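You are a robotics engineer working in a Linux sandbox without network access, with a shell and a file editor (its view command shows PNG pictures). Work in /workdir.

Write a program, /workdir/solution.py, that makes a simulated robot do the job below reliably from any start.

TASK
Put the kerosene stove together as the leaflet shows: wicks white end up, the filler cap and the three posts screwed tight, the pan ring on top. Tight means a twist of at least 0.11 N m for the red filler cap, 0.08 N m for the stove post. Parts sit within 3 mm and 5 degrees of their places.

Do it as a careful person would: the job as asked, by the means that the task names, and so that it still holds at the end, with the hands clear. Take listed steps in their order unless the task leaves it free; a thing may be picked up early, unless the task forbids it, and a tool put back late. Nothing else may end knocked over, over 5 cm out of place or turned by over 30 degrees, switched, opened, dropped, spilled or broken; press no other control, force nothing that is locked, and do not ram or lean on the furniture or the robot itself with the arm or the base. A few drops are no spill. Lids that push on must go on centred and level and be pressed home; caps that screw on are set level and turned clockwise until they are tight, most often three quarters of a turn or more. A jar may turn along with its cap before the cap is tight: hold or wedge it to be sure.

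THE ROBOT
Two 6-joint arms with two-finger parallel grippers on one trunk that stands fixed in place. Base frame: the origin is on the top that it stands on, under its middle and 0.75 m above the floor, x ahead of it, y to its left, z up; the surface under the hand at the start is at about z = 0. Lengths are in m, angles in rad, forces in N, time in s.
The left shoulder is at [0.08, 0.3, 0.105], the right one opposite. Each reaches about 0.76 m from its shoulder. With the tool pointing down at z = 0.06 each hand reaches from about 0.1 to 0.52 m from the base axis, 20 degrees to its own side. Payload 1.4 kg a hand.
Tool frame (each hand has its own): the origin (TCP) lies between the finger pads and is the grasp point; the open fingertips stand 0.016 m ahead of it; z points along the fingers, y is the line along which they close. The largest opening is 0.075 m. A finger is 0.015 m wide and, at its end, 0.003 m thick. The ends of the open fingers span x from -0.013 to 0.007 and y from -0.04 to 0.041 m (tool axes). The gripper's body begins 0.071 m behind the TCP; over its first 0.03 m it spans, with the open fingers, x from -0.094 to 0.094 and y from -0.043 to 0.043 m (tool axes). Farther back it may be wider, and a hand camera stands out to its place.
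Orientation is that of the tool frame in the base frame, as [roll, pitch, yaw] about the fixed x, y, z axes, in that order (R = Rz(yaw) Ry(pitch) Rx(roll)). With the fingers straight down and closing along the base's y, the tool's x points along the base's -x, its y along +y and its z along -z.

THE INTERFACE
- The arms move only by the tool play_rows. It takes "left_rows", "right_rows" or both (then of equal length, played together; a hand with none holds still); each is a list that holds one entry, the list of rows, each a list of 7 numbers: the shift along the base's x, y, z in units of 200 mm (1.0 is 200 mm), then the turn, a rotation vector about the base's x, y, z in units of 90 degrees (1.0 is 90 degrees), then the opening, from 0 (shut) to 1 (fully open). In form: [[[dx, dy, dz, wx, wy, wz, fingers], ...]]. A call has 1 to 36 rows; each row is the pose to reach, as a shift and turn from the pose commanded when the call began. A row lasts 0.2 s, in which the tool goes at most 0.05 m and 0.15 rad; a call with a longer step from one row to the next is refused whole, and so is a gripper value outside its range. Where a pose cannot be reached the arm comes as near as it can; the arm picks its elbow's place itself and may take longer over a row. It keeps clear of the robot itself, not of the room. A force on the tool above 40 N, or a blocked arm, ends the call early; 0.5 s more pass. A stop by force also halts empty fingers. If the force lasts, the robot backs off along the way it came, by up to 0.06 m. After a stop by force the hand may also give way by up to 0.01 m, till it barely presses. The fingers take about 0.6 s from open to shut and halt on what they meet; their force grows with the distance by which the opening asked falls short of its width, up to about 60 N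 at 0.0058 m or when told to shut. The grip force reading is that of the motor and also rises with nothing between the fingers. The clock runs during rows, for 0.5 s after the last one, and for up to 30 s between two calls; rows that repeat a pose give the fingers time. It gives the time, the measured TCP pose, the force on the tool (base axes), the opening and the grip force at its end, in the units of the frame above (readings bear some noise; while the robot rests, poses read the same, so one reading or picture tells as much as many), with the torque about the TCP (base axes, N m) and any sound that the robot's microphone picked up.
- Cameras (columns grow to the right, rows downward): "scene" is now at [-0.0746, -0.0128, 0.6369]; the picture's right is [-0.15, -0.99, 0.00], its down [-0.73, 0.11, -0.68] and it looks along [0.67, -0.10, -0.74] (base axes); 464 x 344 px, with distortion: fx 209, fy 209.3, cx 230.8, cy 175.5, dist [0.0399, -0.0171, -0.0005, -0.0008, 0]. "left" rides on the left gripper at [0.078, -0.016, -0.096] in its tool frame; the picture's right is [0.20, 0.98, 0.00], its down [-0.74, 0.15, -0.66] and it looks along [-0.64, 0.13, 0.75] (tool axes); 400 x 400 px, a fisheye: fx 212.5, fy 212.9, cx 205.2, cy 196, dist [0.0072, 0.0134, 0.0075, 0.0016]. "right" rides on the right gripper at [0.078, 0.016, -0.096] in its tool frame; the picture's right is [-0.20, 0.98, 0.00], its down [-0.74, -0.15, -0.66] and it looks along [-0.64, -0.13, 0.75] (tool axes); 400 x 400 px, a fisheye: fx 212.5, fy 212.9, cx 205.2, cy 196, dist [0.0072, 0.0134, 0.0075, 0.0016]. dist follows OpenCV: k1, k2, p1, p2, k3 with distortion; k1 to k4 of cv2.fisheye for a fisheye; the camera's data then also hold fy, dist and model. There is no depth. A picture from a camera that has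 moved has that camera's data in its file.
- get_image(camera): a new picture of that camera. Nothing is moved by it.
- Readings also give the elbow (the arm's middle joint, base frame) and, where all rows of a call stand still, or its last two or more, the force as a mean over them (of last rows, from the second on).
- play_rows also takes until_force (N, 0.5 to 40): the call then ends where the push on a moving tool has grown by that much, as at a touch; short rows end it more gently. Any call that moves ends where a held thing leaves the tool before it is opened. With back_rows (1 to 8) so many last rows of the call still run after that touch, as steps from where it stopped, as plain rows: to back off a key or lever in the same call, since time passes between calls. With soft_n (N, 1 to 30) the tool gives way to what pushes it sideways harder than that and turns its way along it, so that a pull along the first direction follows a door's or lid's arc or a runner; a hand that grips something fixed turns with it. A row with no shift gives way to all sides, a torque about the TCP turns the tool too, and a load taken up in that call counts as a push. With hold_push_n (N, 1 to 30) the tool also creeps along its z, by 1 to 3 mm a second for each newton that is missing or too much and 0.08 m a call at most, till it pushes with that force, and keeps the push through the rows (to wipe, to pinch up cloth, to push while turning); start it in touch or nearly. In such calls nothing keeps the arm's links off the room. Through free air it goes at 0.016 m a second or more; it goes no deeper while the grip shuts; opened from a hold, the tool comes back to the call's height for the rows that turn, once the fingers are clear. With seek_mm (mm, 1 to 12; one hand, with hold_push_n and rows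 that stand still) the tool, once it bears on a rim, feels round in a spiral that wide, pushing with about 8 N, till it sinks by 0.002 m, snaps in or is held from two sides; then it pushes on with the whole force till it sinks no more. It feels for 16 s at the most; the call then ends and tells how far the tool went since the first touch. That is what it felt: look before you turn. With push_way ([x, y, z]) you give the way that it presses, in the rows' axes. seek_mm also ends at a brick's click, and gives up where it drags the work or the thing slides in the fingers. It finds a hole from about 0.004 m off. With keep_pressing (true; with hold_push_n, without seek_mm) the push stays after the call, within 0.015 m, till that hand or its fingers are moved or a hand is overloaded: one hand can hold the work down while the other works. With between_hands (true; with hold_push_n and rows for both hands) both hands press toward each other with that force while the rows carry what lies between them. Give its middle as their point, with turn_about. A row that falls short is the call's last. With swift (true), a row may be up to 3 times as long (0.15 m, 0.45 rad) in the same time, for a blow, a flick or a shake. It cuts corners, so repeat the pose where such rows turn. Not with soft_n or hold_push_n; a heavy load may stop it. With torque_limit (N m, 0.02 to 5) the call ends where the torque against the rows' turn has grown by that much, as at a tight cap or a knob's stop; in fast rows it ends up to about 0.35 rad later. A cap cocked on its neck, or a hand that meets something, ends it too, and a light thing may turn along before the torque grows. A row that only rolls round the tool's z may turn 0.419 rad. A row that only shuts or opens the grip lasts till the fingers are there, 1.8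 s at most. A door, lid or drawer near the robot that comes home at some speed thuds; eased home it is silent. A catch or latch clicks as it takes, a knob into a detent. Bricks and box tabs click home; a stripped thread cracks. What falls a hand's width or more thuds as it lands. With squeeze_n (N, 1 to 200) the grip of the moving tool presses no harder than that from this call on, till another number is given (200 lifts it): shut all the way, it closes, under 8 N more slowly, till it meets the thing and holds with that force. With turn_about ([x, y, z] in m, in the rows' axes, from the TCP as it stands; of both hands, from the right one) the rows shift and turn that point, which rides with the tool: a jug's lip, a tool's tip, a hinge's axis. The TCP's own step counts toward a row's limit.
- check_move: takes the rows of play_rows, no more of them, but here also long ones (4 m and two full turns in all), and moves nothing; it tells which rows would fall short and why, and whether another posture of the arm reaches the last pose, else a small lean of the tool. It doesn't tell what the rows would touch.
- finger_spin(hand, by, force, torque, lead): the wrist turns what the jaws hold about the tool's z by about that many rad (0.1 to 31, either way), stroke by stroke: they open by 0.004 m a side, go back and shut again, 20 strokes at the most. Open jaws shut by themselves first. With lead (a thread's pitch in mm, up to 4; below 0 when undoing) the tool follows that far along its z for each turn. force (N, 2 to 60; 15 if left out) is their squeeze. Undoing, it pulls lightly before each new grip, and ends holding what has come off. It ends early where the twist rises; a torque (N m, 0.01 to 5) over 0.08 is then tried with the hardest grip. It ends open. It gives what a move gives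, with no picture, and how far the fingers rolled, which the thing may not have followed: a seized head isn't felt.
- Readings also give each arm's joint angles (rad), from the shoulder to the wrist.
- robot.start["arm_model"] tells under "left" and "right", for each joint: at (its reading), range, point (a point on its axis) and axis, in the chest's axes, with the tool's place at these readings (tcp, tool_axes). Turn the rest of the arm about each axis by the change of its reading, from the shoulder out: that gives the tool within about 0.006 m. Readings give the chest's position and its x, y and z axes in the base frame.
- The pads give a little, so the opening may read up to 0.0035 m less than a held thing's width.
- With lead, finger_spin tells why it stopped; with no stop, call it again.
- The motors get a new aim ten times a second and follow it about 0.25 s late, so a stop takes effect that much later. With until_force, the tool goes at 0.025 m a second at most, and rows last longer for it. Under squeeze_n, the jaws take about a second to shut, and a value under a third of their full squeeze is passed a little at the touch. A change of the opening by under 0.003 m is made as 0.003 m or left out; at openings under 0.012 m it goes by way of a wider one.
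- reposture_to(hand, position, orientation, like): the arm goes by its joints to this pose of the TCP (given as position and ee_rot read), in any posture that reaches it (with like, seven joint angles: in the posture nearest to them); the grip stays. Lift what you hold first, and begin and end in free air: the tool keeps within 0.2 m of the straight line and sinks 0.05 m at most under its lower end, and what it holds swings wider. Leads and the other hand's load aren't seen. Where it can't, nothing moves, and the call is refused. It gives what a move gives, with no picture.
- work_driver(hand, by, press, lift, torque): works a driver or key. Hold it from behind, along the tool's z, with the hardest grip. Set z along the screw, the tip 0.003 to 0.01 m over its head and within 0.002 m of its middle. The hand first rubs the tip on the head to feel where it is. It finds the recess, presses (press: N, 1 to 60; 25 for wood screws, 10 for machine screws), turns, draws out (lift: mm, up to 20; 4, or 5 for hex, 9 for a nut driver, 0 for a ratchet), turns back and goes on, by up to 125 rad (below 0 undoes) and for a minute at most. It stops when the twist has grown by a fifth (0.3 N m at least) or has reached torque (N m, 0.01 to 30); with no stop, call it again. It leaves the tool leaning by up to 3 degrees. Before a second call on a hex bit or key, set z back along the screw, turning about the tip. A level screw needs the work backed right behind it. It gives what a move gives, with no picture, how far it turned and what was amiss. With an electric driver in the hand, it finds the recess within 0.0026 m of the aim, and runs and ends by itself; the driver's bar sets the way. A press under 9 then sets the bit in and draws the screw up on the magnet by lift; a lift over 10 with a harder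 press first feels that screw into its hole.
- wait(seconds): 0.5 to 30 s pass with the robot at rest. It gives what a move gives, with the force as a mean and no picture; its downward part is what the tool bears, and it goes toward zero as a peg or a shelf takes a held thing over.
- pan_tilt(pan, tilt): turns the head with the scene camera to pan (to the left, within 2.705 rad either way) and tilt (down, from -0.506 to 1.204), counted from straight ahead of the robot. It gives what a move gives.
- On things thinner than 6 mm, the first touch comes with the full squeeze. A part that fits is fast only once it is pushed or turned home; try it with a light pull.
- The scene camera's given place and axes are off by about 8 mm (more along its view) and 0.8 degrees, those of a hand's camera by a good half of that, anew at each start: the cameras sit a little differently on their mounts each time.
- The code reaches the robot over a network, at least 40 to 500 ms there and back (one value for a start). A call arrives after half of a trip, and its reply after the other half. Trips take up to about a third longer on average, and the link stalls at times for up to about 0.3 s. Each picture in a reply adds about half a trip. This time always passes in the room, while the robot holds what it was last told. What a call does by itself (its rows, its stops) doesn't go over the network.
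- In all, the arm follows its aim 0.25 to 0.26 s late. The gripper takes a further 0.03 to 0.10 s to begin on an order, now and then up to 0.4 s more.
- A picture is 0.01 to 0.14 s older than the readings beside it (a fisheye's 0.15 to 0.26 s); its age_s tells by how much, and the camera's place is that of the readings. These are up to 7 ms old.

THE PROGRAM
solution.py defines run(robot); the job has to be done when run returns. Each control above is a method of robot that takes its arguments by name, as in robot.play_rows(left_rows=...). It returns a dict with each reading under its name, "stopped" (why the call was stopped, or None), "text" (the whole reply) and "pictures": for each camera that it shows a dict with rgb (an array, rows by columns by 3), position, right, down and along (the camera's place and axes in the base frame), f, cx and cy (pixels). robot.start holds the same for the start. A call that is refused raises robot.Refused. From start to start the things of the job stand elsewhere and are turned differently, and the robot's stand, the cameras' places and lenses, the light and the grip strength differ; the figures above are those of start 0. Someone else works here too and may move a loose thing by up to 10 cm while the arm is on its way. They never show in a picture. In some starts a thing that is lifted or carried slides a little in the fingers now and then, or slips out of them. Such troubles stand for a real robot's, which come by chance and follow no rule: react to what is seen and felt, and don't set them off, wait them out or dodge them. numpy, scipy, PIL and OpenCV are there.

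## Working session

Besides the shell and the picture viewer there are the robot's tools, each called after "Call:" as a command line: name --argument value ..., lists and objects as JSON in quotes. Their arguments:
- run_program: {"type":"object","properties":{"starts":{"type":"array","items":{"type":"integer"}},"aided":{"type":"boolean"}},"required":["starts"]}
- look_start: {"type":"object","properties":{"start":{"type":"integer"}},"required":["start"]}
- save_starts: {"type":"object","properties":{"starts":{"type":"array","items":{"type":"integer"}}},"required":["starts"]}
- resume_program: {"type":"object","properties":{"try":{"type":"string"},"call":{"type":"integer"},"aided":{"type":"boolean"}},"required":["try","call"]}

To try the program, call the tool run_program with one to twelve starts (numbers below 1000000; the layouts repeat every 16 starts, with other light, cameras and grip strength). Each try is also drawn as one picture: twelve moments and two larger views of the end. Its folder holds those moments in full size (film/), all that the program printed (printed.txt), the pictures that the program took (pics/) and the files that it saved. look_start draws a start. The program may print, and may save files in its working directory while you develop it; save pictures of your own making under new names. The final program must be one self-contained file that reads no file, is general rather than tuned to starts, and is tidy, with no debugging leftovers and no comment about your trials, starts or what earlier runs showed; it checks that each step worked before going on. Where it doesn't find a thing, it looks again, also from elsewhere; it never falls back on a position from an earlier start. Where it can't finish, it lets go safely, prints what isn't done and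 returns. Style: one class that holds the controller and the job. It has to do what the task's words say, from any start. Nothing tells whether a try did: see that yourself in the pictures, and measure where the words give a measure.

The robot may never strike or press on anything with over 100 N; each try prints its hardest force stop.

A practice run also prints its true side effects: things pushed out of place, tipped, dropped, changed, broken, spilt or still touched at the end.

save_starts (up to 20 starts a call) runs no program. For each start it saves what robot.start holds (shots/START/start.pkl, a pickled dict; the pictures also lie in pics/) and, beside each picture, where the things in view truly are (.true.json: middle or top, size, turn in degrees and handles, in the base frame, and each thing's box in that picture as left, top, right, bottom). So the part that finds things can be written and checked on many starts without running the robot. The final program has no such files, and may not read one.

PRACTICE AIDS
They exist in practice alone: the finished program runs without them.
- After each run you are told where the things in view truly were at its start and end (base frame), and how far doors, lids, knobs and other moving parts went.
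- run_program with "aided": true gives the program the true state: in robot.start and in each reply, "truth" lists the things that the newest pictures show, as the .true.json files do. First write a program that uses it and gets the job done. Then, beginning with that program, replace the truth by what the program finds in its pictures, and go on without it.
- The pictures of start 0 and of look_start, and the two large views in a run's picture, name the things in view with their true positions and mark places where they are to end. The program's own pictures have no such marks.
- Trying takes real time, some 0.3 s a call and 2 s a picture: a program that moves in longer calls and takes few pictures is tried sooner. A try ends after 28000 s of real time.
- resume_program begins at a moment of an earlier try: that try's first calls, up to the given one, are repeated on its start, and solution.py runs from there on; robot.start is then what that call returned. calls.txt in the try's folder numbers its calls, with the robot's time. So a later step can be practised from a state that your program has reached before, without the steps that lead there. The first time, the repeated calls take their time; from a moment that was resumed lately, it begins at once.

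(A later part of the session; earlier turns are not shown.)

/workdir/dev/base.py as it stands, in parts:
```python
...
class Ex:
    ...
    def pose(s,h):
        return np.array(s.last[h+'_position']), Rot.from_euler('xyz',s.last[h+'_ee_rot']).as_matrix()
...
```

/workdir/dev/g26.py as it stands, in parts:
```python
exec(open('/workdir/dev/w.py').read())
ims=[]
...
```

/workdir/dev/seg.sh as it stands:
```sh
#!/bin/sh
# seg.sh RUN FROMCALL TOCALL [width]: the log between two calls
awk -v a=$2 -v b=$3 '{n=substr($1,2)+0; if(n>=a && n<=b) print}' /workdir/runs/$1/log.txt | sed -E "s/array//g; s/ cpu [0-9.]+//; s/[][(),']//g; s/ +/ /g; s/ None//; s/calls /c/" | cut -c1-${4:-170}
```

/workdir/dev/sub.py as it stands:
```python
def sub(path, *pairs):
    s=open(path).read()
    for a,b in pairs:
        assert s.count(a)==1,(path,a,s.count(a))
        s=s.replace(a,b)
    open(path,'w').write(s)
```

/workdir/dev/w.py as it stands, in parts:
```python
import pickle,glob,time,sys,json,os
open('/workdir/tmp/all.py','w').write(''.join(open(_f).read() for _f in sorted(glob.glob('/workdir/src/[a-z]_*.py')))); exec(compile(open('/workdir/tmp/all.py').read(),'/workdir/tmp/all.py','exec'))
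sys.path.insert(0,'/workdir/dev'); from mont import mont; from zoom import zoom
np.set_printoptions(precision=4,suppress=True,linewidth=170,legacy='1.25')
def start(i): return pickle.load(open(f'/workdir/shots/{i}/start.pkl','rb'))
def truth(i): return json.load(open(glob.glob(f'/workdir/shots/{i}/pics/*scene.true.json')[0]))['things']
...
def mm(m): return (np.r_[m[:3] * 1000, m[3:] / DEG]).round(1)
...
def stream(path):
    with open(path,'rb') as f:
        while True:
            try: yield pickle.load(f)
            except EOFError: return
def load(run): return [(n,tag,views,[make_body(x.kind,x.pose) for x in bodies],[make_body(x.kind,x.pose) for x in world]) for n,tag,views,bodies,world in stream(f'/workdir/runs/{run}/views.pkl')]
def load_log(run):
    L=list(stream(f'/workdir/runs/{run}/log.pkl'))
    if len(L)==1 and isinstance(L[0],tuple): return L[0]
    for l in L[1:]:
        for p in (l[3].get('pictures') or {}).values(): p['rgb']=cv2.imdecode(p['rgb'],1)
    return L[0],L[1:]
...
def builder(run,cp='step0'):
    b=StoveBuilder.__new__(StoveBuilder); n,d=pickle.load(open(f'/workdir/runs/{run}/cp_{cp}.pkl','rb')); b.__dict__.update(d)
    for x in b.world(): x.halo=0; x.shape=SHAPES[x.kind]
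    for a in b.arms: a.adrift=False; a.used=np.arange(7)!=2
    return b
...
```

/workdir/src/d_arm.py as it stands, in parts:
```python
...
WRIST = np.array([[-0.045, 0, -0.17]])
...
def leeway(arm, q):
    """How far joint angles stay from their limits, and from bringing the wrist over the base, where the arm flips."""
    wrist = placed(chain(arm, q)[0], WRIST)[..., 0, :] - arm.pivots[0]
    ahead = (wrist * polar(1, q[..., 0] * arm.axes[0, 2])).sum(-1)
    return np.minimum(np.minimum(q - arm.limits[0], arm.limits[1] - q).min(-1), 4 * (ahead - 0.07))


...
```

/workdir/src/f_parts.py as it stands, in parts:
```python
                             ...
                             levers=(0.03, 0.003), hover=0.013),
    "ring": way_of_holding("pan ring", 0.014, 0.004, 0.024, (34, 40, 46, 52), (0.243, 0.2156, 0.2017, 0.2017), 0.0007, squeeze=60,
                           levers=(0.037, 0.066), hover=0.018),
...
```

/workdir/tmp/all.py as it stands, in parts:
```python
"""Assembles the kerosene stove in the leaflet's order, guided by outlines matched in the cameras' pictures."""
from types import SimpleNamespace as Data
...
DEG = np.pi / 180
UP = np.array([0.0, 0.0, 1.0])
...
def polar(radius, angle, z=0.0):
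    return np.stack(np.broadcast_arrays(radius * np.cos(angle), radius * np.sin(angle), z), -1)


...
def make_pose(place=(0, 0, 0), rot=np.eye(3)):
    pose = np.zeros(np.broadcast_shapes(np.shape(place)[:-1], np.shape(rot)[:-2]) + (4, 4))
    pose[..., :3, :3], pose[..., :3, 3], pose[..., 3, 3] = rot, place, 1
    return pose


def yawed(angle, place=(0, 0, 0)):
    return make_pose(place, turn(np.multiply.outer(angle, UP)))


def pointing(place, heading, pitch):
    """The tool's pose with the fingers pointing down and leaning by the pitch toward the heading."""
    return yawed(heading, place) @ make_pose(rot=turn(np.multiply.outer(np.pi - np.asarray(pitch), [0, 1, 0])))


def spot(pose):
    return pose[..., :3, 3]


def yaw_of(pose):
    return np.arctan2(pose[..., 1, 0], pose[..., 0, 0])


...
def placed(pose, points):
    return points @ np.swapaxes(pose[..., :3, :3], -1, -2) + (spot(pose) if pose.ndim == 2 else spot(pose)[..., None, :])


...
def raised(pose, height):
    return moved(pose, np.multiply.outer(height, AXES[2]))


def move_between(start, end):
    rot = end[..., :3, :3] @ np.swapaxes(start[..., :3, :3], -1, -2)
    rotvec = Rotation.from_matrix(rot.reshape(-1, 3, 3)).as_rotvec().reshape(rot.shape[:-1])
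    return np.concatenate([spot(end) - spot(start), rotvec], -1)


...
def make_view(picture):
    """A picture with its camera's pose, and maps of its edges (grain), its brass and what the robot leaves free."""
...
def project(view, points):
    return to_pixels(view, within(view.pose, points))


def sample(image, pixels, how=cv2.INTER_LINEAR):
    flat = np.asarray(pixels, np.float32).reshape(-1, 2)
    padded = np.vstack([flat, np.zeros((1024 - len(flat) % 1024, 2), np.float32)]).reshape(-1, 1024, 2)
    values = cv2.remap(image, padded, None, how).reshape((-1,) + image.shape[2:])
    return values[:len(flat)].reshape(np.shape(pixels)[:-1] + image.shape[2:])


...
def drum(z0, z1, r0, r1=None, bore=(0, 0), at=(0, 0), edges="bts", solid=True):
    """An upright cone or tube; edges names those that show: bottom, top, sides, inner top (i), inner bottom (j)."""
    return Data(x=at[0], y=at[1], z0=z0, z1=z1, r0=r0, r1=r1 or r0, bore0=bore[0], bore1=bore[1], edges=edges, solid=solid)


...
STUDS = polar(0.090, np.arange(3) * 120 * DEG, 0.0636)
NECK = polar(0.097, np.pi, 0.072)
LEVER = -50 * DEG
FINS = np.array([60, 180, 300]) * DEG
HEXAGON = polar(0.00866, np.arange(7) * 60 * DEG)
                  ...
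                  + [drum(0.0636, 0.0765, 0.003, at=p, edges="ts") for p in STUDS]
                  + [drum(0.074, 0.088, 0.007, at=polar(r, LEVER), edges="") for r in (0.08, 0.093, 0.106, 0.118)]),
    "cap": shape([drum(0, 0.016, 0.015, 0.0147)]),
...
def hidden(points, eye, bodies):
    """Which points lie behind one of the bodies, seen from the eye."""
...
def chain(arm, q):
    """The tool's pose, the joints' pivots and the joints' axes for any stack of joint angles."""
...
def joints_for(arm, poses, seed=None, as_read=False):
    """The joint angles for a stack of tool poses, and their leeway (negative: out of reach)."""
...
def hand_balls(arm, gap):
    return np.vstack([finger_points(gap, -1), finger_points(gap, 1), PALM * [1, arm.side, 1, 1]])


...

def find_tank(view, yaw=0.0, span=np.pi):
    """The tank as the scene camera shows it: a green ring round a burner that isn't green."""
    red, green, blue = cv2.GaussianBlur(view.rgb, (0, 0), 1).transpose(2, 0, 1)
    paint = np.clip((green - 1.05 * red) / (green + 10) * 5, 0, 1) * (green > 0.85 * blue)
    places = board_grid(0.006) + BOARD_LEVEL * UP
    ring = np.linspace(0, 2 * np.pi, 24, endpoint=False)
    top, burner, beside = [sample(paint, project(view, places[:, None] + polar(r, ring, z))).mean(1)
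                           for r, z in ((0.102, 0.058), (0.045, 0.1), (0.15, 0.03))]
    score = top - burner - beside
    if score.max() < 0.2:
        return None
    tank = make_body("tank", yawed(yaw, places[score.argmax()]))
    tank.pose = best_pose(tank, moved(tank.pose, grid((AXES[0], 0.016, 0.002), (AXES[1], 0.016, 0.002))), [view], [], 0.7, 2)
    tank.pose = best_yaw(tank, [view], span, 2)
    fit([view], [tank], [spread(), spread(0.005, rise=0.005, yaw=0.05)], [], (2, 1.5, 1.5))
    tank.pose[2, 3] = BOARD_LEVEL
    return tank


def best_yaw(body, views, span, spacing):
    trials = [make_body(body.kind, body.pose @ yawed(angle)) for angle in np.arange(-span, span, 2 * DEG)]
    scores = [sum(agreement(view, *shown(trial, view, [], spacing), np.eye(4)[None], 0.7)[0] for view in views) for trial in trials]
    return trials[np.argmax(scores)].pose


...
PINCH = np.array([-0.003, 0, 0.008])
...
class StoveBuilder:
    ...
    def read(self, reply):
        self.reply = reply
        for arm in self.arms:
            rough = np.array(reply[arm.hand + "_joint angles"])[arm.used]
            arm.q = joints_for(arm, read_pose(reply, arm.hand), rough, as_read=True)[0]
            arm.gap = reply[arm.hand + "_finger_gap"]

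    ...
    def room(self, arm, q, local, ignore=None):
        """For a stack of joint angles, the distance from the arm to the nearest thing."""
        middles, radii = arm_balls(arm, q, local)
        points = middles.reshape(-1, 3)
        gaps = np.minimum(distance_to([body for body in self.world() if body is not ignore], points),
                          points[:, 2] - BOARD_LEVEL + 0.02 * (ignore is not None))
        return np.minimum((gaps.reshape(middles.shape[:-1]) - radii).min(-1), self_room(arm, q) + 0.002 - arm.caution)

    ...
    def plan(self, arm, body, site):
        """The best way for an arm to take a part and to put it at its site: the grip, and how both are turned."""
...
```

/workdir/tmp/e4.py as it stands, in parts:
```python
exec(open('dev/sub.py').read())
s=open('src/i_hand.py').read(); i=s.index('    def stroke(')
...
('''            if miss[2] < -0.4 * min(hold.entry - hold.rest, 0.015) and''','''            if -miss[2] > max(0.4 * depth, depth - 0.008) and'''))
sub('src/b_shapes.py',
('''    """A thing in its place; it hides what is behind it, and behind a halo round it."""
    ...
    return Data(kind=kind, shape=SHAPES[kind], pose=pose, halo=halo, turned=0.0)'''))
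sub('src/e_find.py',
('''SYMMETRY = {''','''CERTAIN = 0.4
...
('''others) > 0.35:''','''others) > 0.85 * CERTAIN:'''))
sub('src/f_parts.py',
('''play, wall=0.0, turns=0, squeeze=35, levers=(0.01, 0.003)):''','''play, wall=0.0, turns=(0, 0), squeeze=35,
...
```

View /workdir/tmp/a.png

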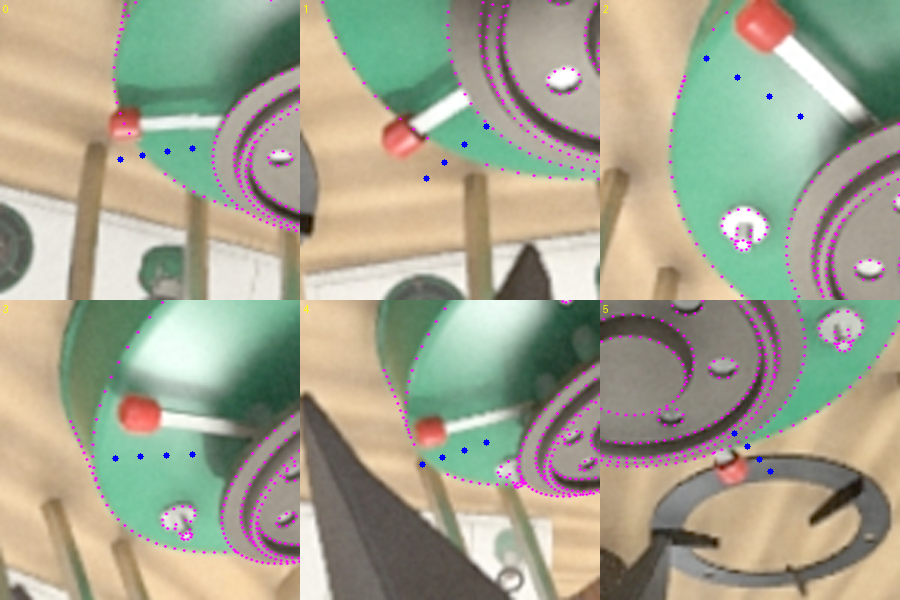

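```bash
cd /workdir && python3 - <<'EOF'
exec(open('dev/sub.py').read())
sub('src/b_shapes.py',
("LEVER = -50 * DEG\n","LEVER = polar(np.linspace(0.073, 0.112, 5), -60 * DEG, 0.077)\n"),
("""[drum(0.074, 0.088, 0.007, at=polar(r, LEVER), edges="") for r in (0.08, 0.093, 0.106, 0.118)]""","""[drum(0.070, 0.084, 0.006, at=p, edges="") for p in LEVER]"""))
sub('src/e_find.py',
('''a green ring round a burner that isn't green."""''','''a green ring round a burner, broken by its neck, studs and lever."""'''),
("""    tank.pose = best_yaw(tank, [view], span, 2)
""","""    trials = tank.pose @ yawed(np.arange(-span, span, 2 * DEG))
    fittings = placed(trials, np.vstack([NECK + polar(0.006, ring[::3]), LEVER, *(STUDS + polar(0.004, ring[::6, None]))]))
    open_to_view = ~hidden(fittings.reshape(-1, 3) + 0.002 * UP, spot(view.pose), [tank]).reshape(len(trials), -1)
    tank.pose = trials[((0.5 - sample(paint, project(view, fittings))) * open_to_view).sum(1).argmax()]
    tank.pose = best_yaw(tank, [view], 8 * DEG, 2)
"""))
EOF
grep -n LEVER src/*.py dev/harness.py | cut -c1-120
cat > dev/g25.py <<'EOF'
exec(open('/workdir/dev/w.py').read())
out=[]
src=open('/workdir/tmp/all.py').read(); i=src.index('def find_tank'); j=src.index('def best_yaw')
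exec(src[i:j].replace("    tank.pose = trials[(","    K.append(((0.5 - sample(paint, project(view, fittings))) * open_to_view).sum(1))\n    tank.pose = trials[("))
for d in sorted(glob.glob('runs/01[356]_*'))+sorted(glob.glob('shots/*')):
    st=next(stream(d+'/log.pkl')) if d.startswith('runs') else pickle.load(open(d+'/start.pkl','rb'))
    v=make_view(st['pictures']['scene']); K=[]; t=find_tank(v); A=np.arange(-180,180,2); S=K[0]
    good=S[np.abs(A)<10].max(); rest=np.where(np.abs(A)>=10,S,-1e9); out.append([good,good-rest.max(),A[rest.argmax()],A[S.argmax()],yaw_of(t.pose)/DEG])
out=np.array(out); print(len(out)); print(np.percentile(out,[0,5,50,100],axis=0).round(1))
EOF
python3 dev/g25.py 2>&1 | tail -5
```

```text
src/b_shapes.py:26:LEVER = polar(np.linspace(0.073, 0.112, 5), -60 * DEG, 0.077)
src/b_shapes.py:38:                  + [drum(0.070, 0.084, 0.006, at=p, edges="") for p in LEVER]),
src/e_find.py:30:    fittings = placed(trials, np.vstack([NECK + polar(0.006, ring[::3]), LEVER, *(STUDS + polar(0.004, 
72
[[   5.5    3.4 -180.    -4.    -1.3]
 [   6.2    4.1 -174.    -4.    -0.8]
 [   6.9    4.9  120.     0.     0. ]
 [   8.4    5.9  120.     4.     1.6]]
```

```bash
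cd /workdir && grep -n "PRINT" runs/016_start60/log.txt runs/016_start53/log.txt runs/016_start59/log.txt | cut -c1-140; grep -h "picked" runs/016_start53/log.txt runs/016_start59/log.txt | cut -c1-170 | sed -n '9,12p;25,28p'
```

```text
runs/016_start60/log.txt:289:[393] PRINT the post won't go on
runs/016_start60/log.txt:462:[656] PRINT the right hand can't reach its goal
runs/016_start60/log.txt:468:[663] PRINT the right hand can't reach its goal
runs/016_start60/log.txt:498:[702] PRINT The stove is assembled.
runs/016_start60/log.txt:501:[704] PRINT calls 704 pics 209 real 4142 cpu 132 MB 321
runs/016_start53/log.txt:242:[318] PRINT the flame spreader isn't where it was
runs/016_start53/log.txt:440:[612] PRINT The stove is assembled.
runs/016_start53/log.txt:443:[614] PRINT calls 614 pics 182 real 3741 cpu 117 MB 321
runs/016_start59/log.txt:240:[386] PRINT the flame spreader isn't where it was
runs/016_start59/log.txt:463:[726] PRINT The stove is assembled.
runs/016_start59/log.txt:466:[728] PRINT calls 728 pics 204 real 3856 cpu 130 MB 321
[301] picked cert 0.76 [ -47.1 -355.3   -1.4   -0.1    0.1   -8.7] gap 0.0027 ('TRUE', array([ -52., -358.]), 0, 'tilt', 0) 
[318] picked cert 0.09 [ -83.8 -165.7    0.2   -0.     0.    31.2] gap 0.032 ('TRUE', array([  -9., -183.]), 0, 'tilt', 0) 
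[332] picked cert 0.59 [  -8.8 -182.3   -0.8   -0.     0.    21.1] gap 0.0144 ('TRUE', array([  -9., -183.]), 0, 'tilt', 0) 
[355] picked cert 0.67 [169.6 -80.1  -0.2   0.   -0.   58.2] gap 0.014 ('TRUE', array([169., -81.]), 0, 'tilt', 0) 
[365] picked cert 0.85 [ -54.5 -355.7   -2.3   -0.2    0.2    9.9] gap 0.0031 ('TRUE', array([ -54., -359.]), 0, 'tilt', 1) 
[386] picked cert -0.04 [ -89.1 -166.3    0.1    0.     0.    10.1] gap 0.0322 ('TRUE', array([ -89., -217.]), 0, 'tilt', 0) 
[400] picked cert 0.66 [ -91.  -216.    -1.1   -0.     0.    -9.9] gap 0.0146 ('TRUE', array([ -89., -219.]), 0, 'tilt', 0) 
[425] picked cert 0.75 [168.2  77.5  -0.5  -0.   -0.  -57.7] gap 0.0144 ('TRUE', array([168.,  81.]), 0, 'tilt', 1) 
```

```bash
cd /workdir && ./dev/seg.sh 016_start60 335 412 190 | grep -v "stroke"
```

```text
335 find_held c2 reg 485/558 490/549 61 69 30 54 at -1. -1.9 198.6 0.6 1. 57.1 pinch -0.6 -0.3 24.3 TRUE -1. -2. 199 tilt 1 
335 settle c0 0.7 0. 2.6 -1.1 2.1 -2.9
337 glide c1 right True 0.8 -0.5 2.2 -0.1 -0.4 0.2
339 find_held c2 reg 461/535 377/426 66 69 38 45 at 1.6 -0.1 177.1 -0.3 -0.8 60.5 pinch -0.9 -0.3 24.3 TRUE 1. 0. 178 tilt 1 
339 put c24 t 717.6
340 set_fingers c1 right gap 0.0235 0.2
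341 lift c1 right 0.04 z 0.258
343 SEAT spreader reg 371/426 411/468 cert 0.65 1.5 -0.1 -1. -0.1 -0.4 0. TRUE 1. 0. 178 tilt 0 yaw 10.0 tank 0.319 0.051 -91.0 mine 314.2 57.2 -1.4 t 723.6 
343 checkpoint step10
343 === PICK post left score 1.01 pitch 35 az -56 -30 sweep 60 168.4 81.1 -0. t 723.6
344 travel c1 left 0.2 2.7 -1.6 t 731.4
346 glide c1 left True -0.2 2.5 -4.4 0.2 0.7 0.3
348 settle c2 0.9 0.4 -0.6 -1.3 1.1 1. 
349 set_fingers c1 left gap 0.0143 30.1
349 picked cert 0.74 168.6 80. -0. 0. -0. -55.7 gap 0.0143 TRUE 168. 79. 0 tilt 1 
350 lift c1 left 0.045 z 0.178
351 travel c1 right 1. -1.4 -3.5 t 747.9
353 travel c1 left -0. 0.6 -11.3 t 751.5
355 glide c1 left True -0.4 0.9 -6.6 1.1 1.6 -0.2
357 find_held c2 reg 301/391 173/229 189/249 288/381 68 78 100 118 at 84.8 6.1 81.1 0.6 1.8 -30.3 pinch 1.1 -0.9 122.9 TRUE 87. 4. 80 tilt 2 
358 glide c1 left True 0.8 0.4 -2.9 0.6 0.9 0.1
361 settle c3 0.4 -0. -1.3 0.2 0.5 0.1
363 find_held c2 reg 167/226 286/380 66 75 104 117 at 90.3 -0.6 80.8 -0.1 0. -30.7 pinch 1.5 -0.8 122.3 TRUE 91. 0. 80 tilt 0 
363 settle c0 0.2 -0.5 -0.8 0.3 0.6 -0.7
365 glide c1 left True 1. 0.4 10.2 -0.7 -1. -0.2
367 find_held c2 reg 168/222 282/378 58 64 105 118 at 90.4 -0.3 76.8 -0.1 0. -30.2 pinch 2. -0.5 122.2 TRUE 91. 0. 76 tilt 0 
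368 glide c1 left True 0.5 0.7 -2.8 0.4 0.5 -0.2
370 find_held c2 reg 172/223 288/390 73 82 99 117 at 88.5 -0.2 84.5 -0. 0.7 -30.7 pinch 2.4 -0.6 121.9 TRUE 90. 1. 83 tilt 1 
372 settle c2 -0.6 0.4 0.1 0.9 1.4 -0.7
374 glide c1 left True 0.2 -0.5 10.5 -1. -1. -0.1
376 find_held c2 reg 163/221 282/378 56 61 109 118 at 89.7 0.8 75.9 -0.1 0.5 -29.4 pinch 1.7 -0.7 123.1 TRUE 91. 1. 76 tilt 1 
377 glide c1 left True 0.7 2. -1.9 0.3 0.2 0. 
379 find_held c2 reg 162/210 290/390 76 83 101 118 at 89.4 0.9 85.7 -0.1 0.3 -30.5 pinch 2.2 -0.7 123. TRUE 90. 2. 85 tilt 0 
381 settle c2 0.1 0.7 0.5 0.3 1.6 0.3
383 glide c1 left True 1.1 0.1 9.9 -0.9 -0.7 -0. 
385 find_held c2 reg 152/209 277/376 50 57 108 121 at 89.4 -1.6 75.5 -0.4 0.5 -30. pinch 3.4 -0.6 123.2 TRUE 91. 0. 76 tilt 0 
386 glide c1 left True 1.3 0.3 -3.1 0.2 0.3 0.1
388 find_held c2 reg 144/201 285/391 73 81 109 118 at 91.8 1.6 85.4 0.4 0.3 -29.5 pinch 1.9 -0.8 122.6 TRUE 93. 2. 85 tilt 1 
389 settle c1 0.6 0.1 0.4 0.6 1.4 1. 
391 glide c1 left True 1.6 -0.8 10.4 -0.7 -1.1 -0.2
393 find_held c2 reg 142/205 281/379 48 55 108 119 at 91.3 -1.4 76. 0.2 0.3 -30.7 pinch 2.2 -0.8 123.1 TRUE 92. 0. 76 tilt 0 
393 PRINT the post wont go on
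394 lift c1 left 0.029 z 0.239
395 travel c1 left 2.2 -0.1 2. t 818.4
396 travel c1 right -1.6 3.6 1.3 t 822.5
398 find_stove c4 315.3 56.1 9. 0. 0. -1.2 reg 315/351 133/158
399 travel c1 right 3. -1.8 1.9 t 827.6
401 travel c1 left -0.2 2.1 -7.1 t 831.8
403 glide c1 left True 1.6 -0.2 -3.9 0.5 0.7 0.1
405 find_held c2 reg 273/357 148/202 149/208 268/375 67 75 106 120 at 91.2 0.5 83.2 0.1 0.7 -30.4 pinch 1.9 -0.8 122.9 TRUE 92. -1. 83 tilt 1 
407 settle c2 0.6 -0.2 -0.2 0.5 1.7 0.4
409 glide c1 left True 3. -2.2 2.6 -0.6 -0.3 -0.3
411 find_held c2 reg 141/204 271/362 27 33 111 124 at 88.8 -3.7 68.3 -0.3 0. -31.4 pinch 4.2 -0.7 123.1 TRUE 90. -2. 69 tilt 0 
411 put c13 t 844.3
412 travel c1 right -0.5 1.7 -0.6 t 850.1
```

```bash
cd /workdir && ./dev/seg.sh 016_start60 640 704 190
```

```text
640 settle c1 -0. 1.2 1.5 0.1 -0. -0.2
642 glide c1 left True 0.9 0.2 2.3 -0.1 -0.2 -0.1
644 find_held c2 reg 258/275 442/498 69 79 66 85 at 1.2 0.2 100.1 -0.4 0. -10.1 pinch 3.4 59.5 85.8 TRUE 0. 1. 100 tilt 1 
644 put c18 t 1635.3
645 set_fingers c1 left gap 0.0124 0.0
646 lift c1 left 0.04 z 0.24
648 SEAT shield reg 312/398 435/481 cert 0.67 1.1 -0. -0.6 -0.1 0.1 -0. TRUE 1. 1. 100 tilt 0 yaw -34.0 tank 0.318 0.052 -90.0 mine 315. 57.9 -1.1 t 1641.2 
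648 checkpoint step14
648 === PICK ring right score 0.95 pitch 40 az 60 60 sweep 0 124.4 -275. -0. t 1641.2
649 travel c1 right -1.2 -2.9 -0.8 t 1650.9
651 glide c1 right True 3.3 -1.8 1.9 -0.9 -0.3 0.2
652 settle c1 0.9 -1.1 -3.1 -0.3 1.6 -0.8
653 set_fingers c1 right gap 0.0037 52.6
653 picked cert 0.68 123.8 -275.2 0.6 0. -0. 0.8 gap 0.0037 TRUE 123. -277. 0 tilt 0 
654 lift c1 right 0.045 z 0.056
655 travel c1 left 0.4 1.1 6.5 t 1664.7
656 PRINT the right hand cant reach its goal
657 lift c1 right 0.013 z 0.064
658 travel c1 left 3.8 -1.1 -3.1 t 1671.3
659 travel c1 right -0.2 0.5 -0.6 t 1675.0
661 find_stove c4 314.4 59.3 9. 0. 0. -1. reg 424/486 416/483 UNSURE106/225
662 travel c1 left -1.1 4. 2.1 t 1679.8
663 PRINT the right hand cant reach its goal
664 lift c1 right 0.005 z 0.252
665 travel c1 left 3.3 -1.3 -4.8 t 1686.1
667 find_stove c3 315.2 59.1 9. 0. 0. -0.9 reg 461/545 442/515 UNSURE105/222
668 travel c1 right 1.1 -2.9 0.4 t 1690.9
669 glide c1 right True 1.6 -2.8 0.4 -0.8 0.1 -0.2
671 settle c2 0.4 -0.3 1.4 0.1 0.4 -0.1
673 set_fingers c1 right gap 0.0237 0.0
674 lift c1 right 0.04 z 0.066
674 === PICK ring right score 0.41 pitch 46 az 60 60 sweep 0 122.8 -276.9 0.6 t 1703.3
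675 travel c1 right 3.8 1. 4. t 1706.0
677 glide c1 right True 1.3 2. 4.3 -0.3 -1.3 0.5
678 settle c1 0.7 0.6 2.9 -0.9 -0.7 0.3
679 set_fingers c1 right gap 0.0037 52.9
679 picked cert 0.70 121.5 -278.6 0.8 0.1 -0.1 -0. gap 0.0037 TRUE 121. -276. 0 tilt 0 
680 lift c1 right 0.045 z 0.062
681 travel c1 left -3.8 1.7 1. t 1719.7
683 travel c1 right -1.3 2.7 0.1 t 1725.7
685 glide c1 right True 1.3 2. -7.4 -0.3 0.8 0.1
687 find_held c2 reg 454/524 389/431 399/472 275/331 106 180 162 261 at 2.1 6.3 224.7 -0.3 0.6 -0.4 pinch 27.4 48.1 18.3 TRUE 2. 6. 222 tilt 1 
688 glide c1 right True 0.7 1.3 -6.6 -0.6 0.6 -0.2
689 settle c1 -0.4 -0.4 0.5 -0. 0.1 -0.1
691 find_held c2 reg 430/514 295/336 108 175 183 261 at -3.8 -3.2 227.9 1.2 -1.3 -0.4 pinch 27.8 48.7 18.2 TRUE -4. -3. 224 tilt 1 
694 settle c3 -0.5 0.1 -1.6 -0.4 -0.5 -0.2
696 glide c1 right True -1.3 0.6 3.6 0.1 -0.5 0. 
698 find_held c2 reg 411/534 285/375 103 168 152 239 at -0.7 0.5 202.7 0.3 -0.5 0.4 pinch 27.6 48.5 18.2 TRUE -1. 1. 202 tilt 0 
698 put c18 t 1749.3
699 set_fingers c1 right gap 0.0136 0.0
700 lift c1 right 0.04 z 0.293
702 SEAT ring reg 302/376 277/293 cert 0.60 -1.4 1.2 1.3 0. 0. 0. TRUE -1. 1. 202 tilt 0 yaw -90.0 tank 0.318 0.052 -90.0 mine 314.7 58.8 -1.1 t 1757.4 
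702 PRINT The stove is assembled.
703 travel c1 left 5.7 -1.8 -2.8 t 1764.0
704 travel c1 right 0.1 -0.6 3.6 t 1768.5
704 PRINT c704 pics 209 real 4142 MB 321
```

```bash
cd /workdir && cat > dev/g27.py <<'EOF'
exec(open('/workdir/dev/w.py').read())
b=builder('016_start60','step14'); ring=[x for x in b.loose if x.kind=='ring'][0]; R=b.arms[1]; print(R.limits)
P=b.plan(R,ring,np.eye(4)); print(P.score,np.arccos(-P.grip[2,2])/DEG)
for p in (34,40,46,52):
    grip=pointing(polar(0.058,FINS[0],.014),FINS[0],p*DEG)@make_pose(-PINCH)
    q,m=joints_for(R,raised(b.tank.pose@P.site@grip,np.array([.2017,.2256,.243,.25,.26]))); print(p,m,q[2], b.room(R,q,hand_balls(R,.014),ring))
for n,tag,views,bodies,world in load('016_start60'):
    if tag=='pick' and n>640: print(n, mm(move_between(ring.pose,bodies[0].pose)))
EOF
python3 dev/g27.py 2>&1 | tail -12
```

```text
[[-2.5831 -1.5359  0.0349 -1.5359  0.0349 -2.0595]
 [ 3.0194  2.0595  3.0543  1.5359  3.1067  2.0595]]
0.9463280248640165 40.00000000000001
34 [ 0.1581 -1.     -1.     -1.     -1.    ] [ 0.9069  0.8298  0.0867  1.6533  1.4729 -0.0732] [0.0111 0.0274 0.038  0.041  0.0412]
40 [ 0.4573  0.3034  0.0944 -1.     -1.    ] [ 0.9021  0.6947  0.3299  1.4415  1.4605 -0.0686] [0.0111 0.035  0.0524 0.0557 0.0599]
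46 [0.6814 0.5639 0.4659 0.4214 0.3487] [ 0.8973  0.4156  0.876   1.07    1.4483 -0.0622] [0.0029 0.0249 0.0418 0.0487 0.0586]
52 [0.8859 0.7813 0.6999 0.6654 0.6136] [ 0.8925  0.2771  1.1437  0.836   1.4365 -0.0543] [-0.0074  0.0105  0.027   0.0338  0.0435]
653 [-0.6 -0.2  0.6  0.  -0.   0.2]
679 [-1.8 -2.   0.8  0.1 -0.1 -0.5]
```

```bash
cd /workdir && cat > dev/g28.py <<'EOF'
exec(open('/workdir/dev/w.py').read())
b=builder('016_start60','step14'); R=b.arms[1]; print(R.pivots)
q=np.tile(R.rest,(12,1)); q[:,2]=np.linspace(0,1.1,12); p=chain(R,q)[1]; N=lambda v:np.linalg.norm(v,axis=-1)
print(np.c_[q[:,2],N(p[:,2]-p[:,1])+N(p[:,3]-p[:,2])-N(p[:,3]-p[:,1])].T)
for d in sorted(glob.glob('runs/016_*')):
    S=stream(d+'/log.pkl'); next(S); Q=[(n,o['left_joint angles'][3],o['right_joint angles'][3]) for n,name,kw,o in S if 'left_joint angles' in o]
    Q=np.array(Q); print(d[-2:], [(int(Q[Q[:,k].argmin(),0]),Q[:,k].min()) for k in (1,2)], (Q[:,1:]<.65).sum(0))
EOF
python3 dev/g28.py 2>&1 | tail -22; grep -h "=== PICK" runs/016_start{48,50,59,60}/log.txt | cut -d' ' -f4-14 | grep -v wick
```

```text
[[ 0.06   -0.3001  0.0641]
 [ 0.08   -0.2999  0.105 ]
 [ 0.1953 -0.2986  0.3425]
 [ 0.4468 -0.2959  0.3608]
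 [ 0.4848 -0.2955  0.286 ]
 [ 0.4445 -0.2954  0.2515]]
[[0.     0.1    0.2    0.3    0.4    0.5    0.6    0.7    0.8    0.9    1.     1.1   ]
 [0.0037 0.0013 0.0001 0.0002 0.0016 0.0043 0.0083 0.0136 0.0201 0.0278 0.0368 0.0469]]
48 [(9, 0.848), (21, 1.047)] [0 0]
50 [(610, 0.74), (666, 0.363)] [ 0 16]
52 [(487, 0.784), (337, 0.934)] [0 0]
53 [(562, 1.026), (427, 0.841)] [0 0]
55 [(586, 0.84), (637, 0.511)] [0 2]
56 [(104, 1.073), (66, 0.555)] [0 2]
57 [(622, 0.846), (708, 0.88)] [0 0]
58 [(473, 0.778), (645, 0.885)] [0 0]
59 [(452, 1.005), (727, 0.934)] [0 0]
60 [(9, 0.958), (683, 0.819)] [0 0]
62 [(414, 0.899), (637, 0.838)] [0 0]
63 [(467, 0.911), (577, 1.03)] [0 0]
cap right score -1.51 pitch 32 az 30 0 sweep 60
narrow right score 2.01 pitch 28 az -10 50 sweep 0
wide right score 1.64 pitch 39 az -40 40 sweep 0
spreader right score 1.69 pitch 34 az 0 50 sweep 0
post right score 1.02 pitch 35 az 56 40 sweep 60
post left score 1.62 pitch 50 az -58 -50 sweep 120
post right score 1.06 pitch 50 az 61 40 sweep 120
shield left score 0.33 pitch 50 az -10 -80 sweep 0
ring right score 1.65 pitch 40 az -59 60 sweep 0
cap left score -1.18 pitch 32 az 20 0 sweep 60
narrow right score 2.01 pitch 34 az 0 50 sweep 0
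wide right score 1.67 pitch 45 az -20 60 sweep 0
spreader right score 1.64 pitch 34 az 20 50 sweep 0
post right score 0.99 pitch 42 az 57 50 sweep 60
post left score 1.41 pitch 50 az -59 -50 sweep 120
post right score 1.01 pitch 50 az 57 40 sweep 120
shield left score 0.46 pitch 50 az -10 -30 sweep 0
ring right score 1.62 pitch 40 az 60 60 sweep 0
cap left score -1.85 pitch 32 az 20 -30 sweep 120
narrow right score 1.85 pitch 28 az -10 50 sweep 0
wide right score 1.62 pitch 45 az 10 40 sweep 0
spreader right score 1.70 pitch 34 az 10 60 sweep 0
spreader right score 1.22 pitch 28 az -10 50 sweep 0
post left score 1.34 pitch 42 az -58 -50 sweep 120
post right score 0.99 pitch 50 az 57 60 sweep 60
post right score 0.79 pitch 35 az 58 50 sweep 60
shield left score 0.74 pitch 50 az -10 -40 sweep 0
ring right score 1.70 pitch 40 az 60 60 sweep 0
cap left score -1.02 pitch 32 az 20 0 sweep 60
narrow right score 2.02 pitch 34 az 20 60 sweep 0
wide right score 1.62 pitch 45 az -10 40 sweep 0
spreader right score 1.66 pitch 34 az 50 60 sweep 0
post left score 1.01 pitch 35 az -56 -30 sweep 60
post right score 0.87 pitch 50 az 58 60 sweep 60
post right score 1.30 pitch 50 az 59 50 sweep 120
shield left score 0.21 pitch 50 az 20 -10 sweep 0
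ring right score 0.95 pitch 40 az 60 60 sweep 0
ring right score 0.41 pitch 46 az 60 60 sweep 0
```

```bash
cd /workdir && python3 - <<'EOF'
exec(open('dev/sub.py').read())
sub('src/d_arm.py',
('''    """How far joint angles stay from their limits, and from bringing the wrist over the base, where the arm flips."""
    wrist = placed(chain(arm, q)[0], WRIST)[..., 0, :] - arm.pivots[0]
    ahead = (wrist * polar(1, q[..., 0] * arm.axes[0, 2])).sum(-1)
    return np.minimum(np.minimum(q - arm.limits[0], arm.limits[1] - q).min(-1), 4 * (ahead - 0.07))
''','''    """How far joint angles stay from their limits, from a stretched elbow and from the wrist's flip over the base."""
    pose, pivots, _ = chain(arm, q)
    ahead = ((placed(pose, WRIST)[..., 0, :] - arm.pivots[0]) * polar(1, q[..., 0] * arm.axes[0, 2])).sum(-1)
    upper, fore, both = [np.linalg.norm(pivots[..., a, :] - pivots[..., b, :], axis=-1) for a, b in ((1, 2), (2, 3), (1, 3))]
    return np.min([np.minimum(q - arm.limits[0], arm.limits[1] - q).min(-1), 4 * (ahead - 0.07), 12 * (upper + fore - both)], 0)
'''))
sub('src/f_parts.py',("(34, 40, 46, 52), (0.243","(35, 39, 43, 47), (0.243"))
EOF
python3 dev/g27.py 2>&1 | tail -8 | head -1
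python3 - <<'EOF'
import glob,re,collections
C=collections.defaultdict(list)
for d in sorted(glob.glob('/workdir/runs/016_*')):
    kind=None; n=0; prev=''
    for l in open(d+'/log.txt'):
        if '=== PICK' in l: kind=l.split()[3]; n=0; t0=None
        if 'find_held' in l and 'glide' in prev:
            c0=int(prev[1:prev.index(']')]); 
            if c0-last>1 and 'travel' not in prev2: n+=1
        if re.search(r'\] put ',l): C[kind].append(n)
        m=re.match(r'\[(\d+)\]',l)
        if 'glide' in l: last=int(re.match(r'\[(\d+)\]',prev).group(1))
        prev2=prev; prev=l
for k,v in C.items(): print(k,dict(sorted(collections.Counter(v).items())))
EOF
```

```text
 [ 3.0194  2.0595  3.0543  1.5359  3.1067  2.0595]]Traceback (most recent call last):
  File "<stdin>", line 12, in <module>
AttributeError: 'NoneType' object has no attribute 'group'
```

```bash
cd /workdir && python3 dev/g27.py 2>&1 | sed -n 3p; cat > dev/g29.py <<'EOF'
import glob,re,collections,sys
E=dict(cap=72,wick=100,narrow=109,wide=107,spreader=185,post=76.5,shield=107,ring=215.6)
C=collections.defaultdict(list); F=collections.defaultdict(list)
for d in sorted(glob.glob('/workdir/runs/%s_*'%sys.argv[1])):
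    prev=''; pc=0; ppc=0
    for l in open(d+'/log.txt'):
        m=re.match(r'\[(\d+)\]',l)
        if not m: continue
        c=int(m.group(1))
        if '=== PICK' in l: kind=l.split()[3]; n=0; f=0
        if 'find_held' in l:
            f+=1
            if 'glide' in prev and pc-ppc==2: n+=1
        if re.search(r'\] put ',l): C[kind].append(n); F[kind].append(f)
        if '!!' not in l: prev=l; ppc,pc=pc,c
for k,v in C.items(): print(k,'lowerings',dict(sorted(collections.Counter(v).items())),'looks',dict(sorted(collections.Counter(F[k]).items())))
EOF
python3 dev/g29.py 016
```

```text
1.2061341468589584 42.99999999999999
cap lowerings {2: 13} looks {2: 3, 3: 7, 4: 2, 5: 1}
wick lowerings {2: 65, 3: 1} looks {2: 12, 3: 25, 4: 16, 5: 12, 8: 1}
narrow lowerings {2: 11} looks {2: 1, 3: 8, 4: 2}
wide lowerings {2: 11} looks {2: 3, 3: 7, 4: 1}
spreader lowerings {2: 11} looks {2: 1, 3: 9, 4: 1}
post lowerings {2: 30, 3: 1, 4: 1, 7: 1} looks {2: 7, 3: 18, 4: 2, 5: 3, 7: 1, 8: 1, 11: 1}
shield lowerings {1: 2, 2: 9} looks {3: 11}
ring lowerings {2: 11} looks {3: 9, 5: 2}
```

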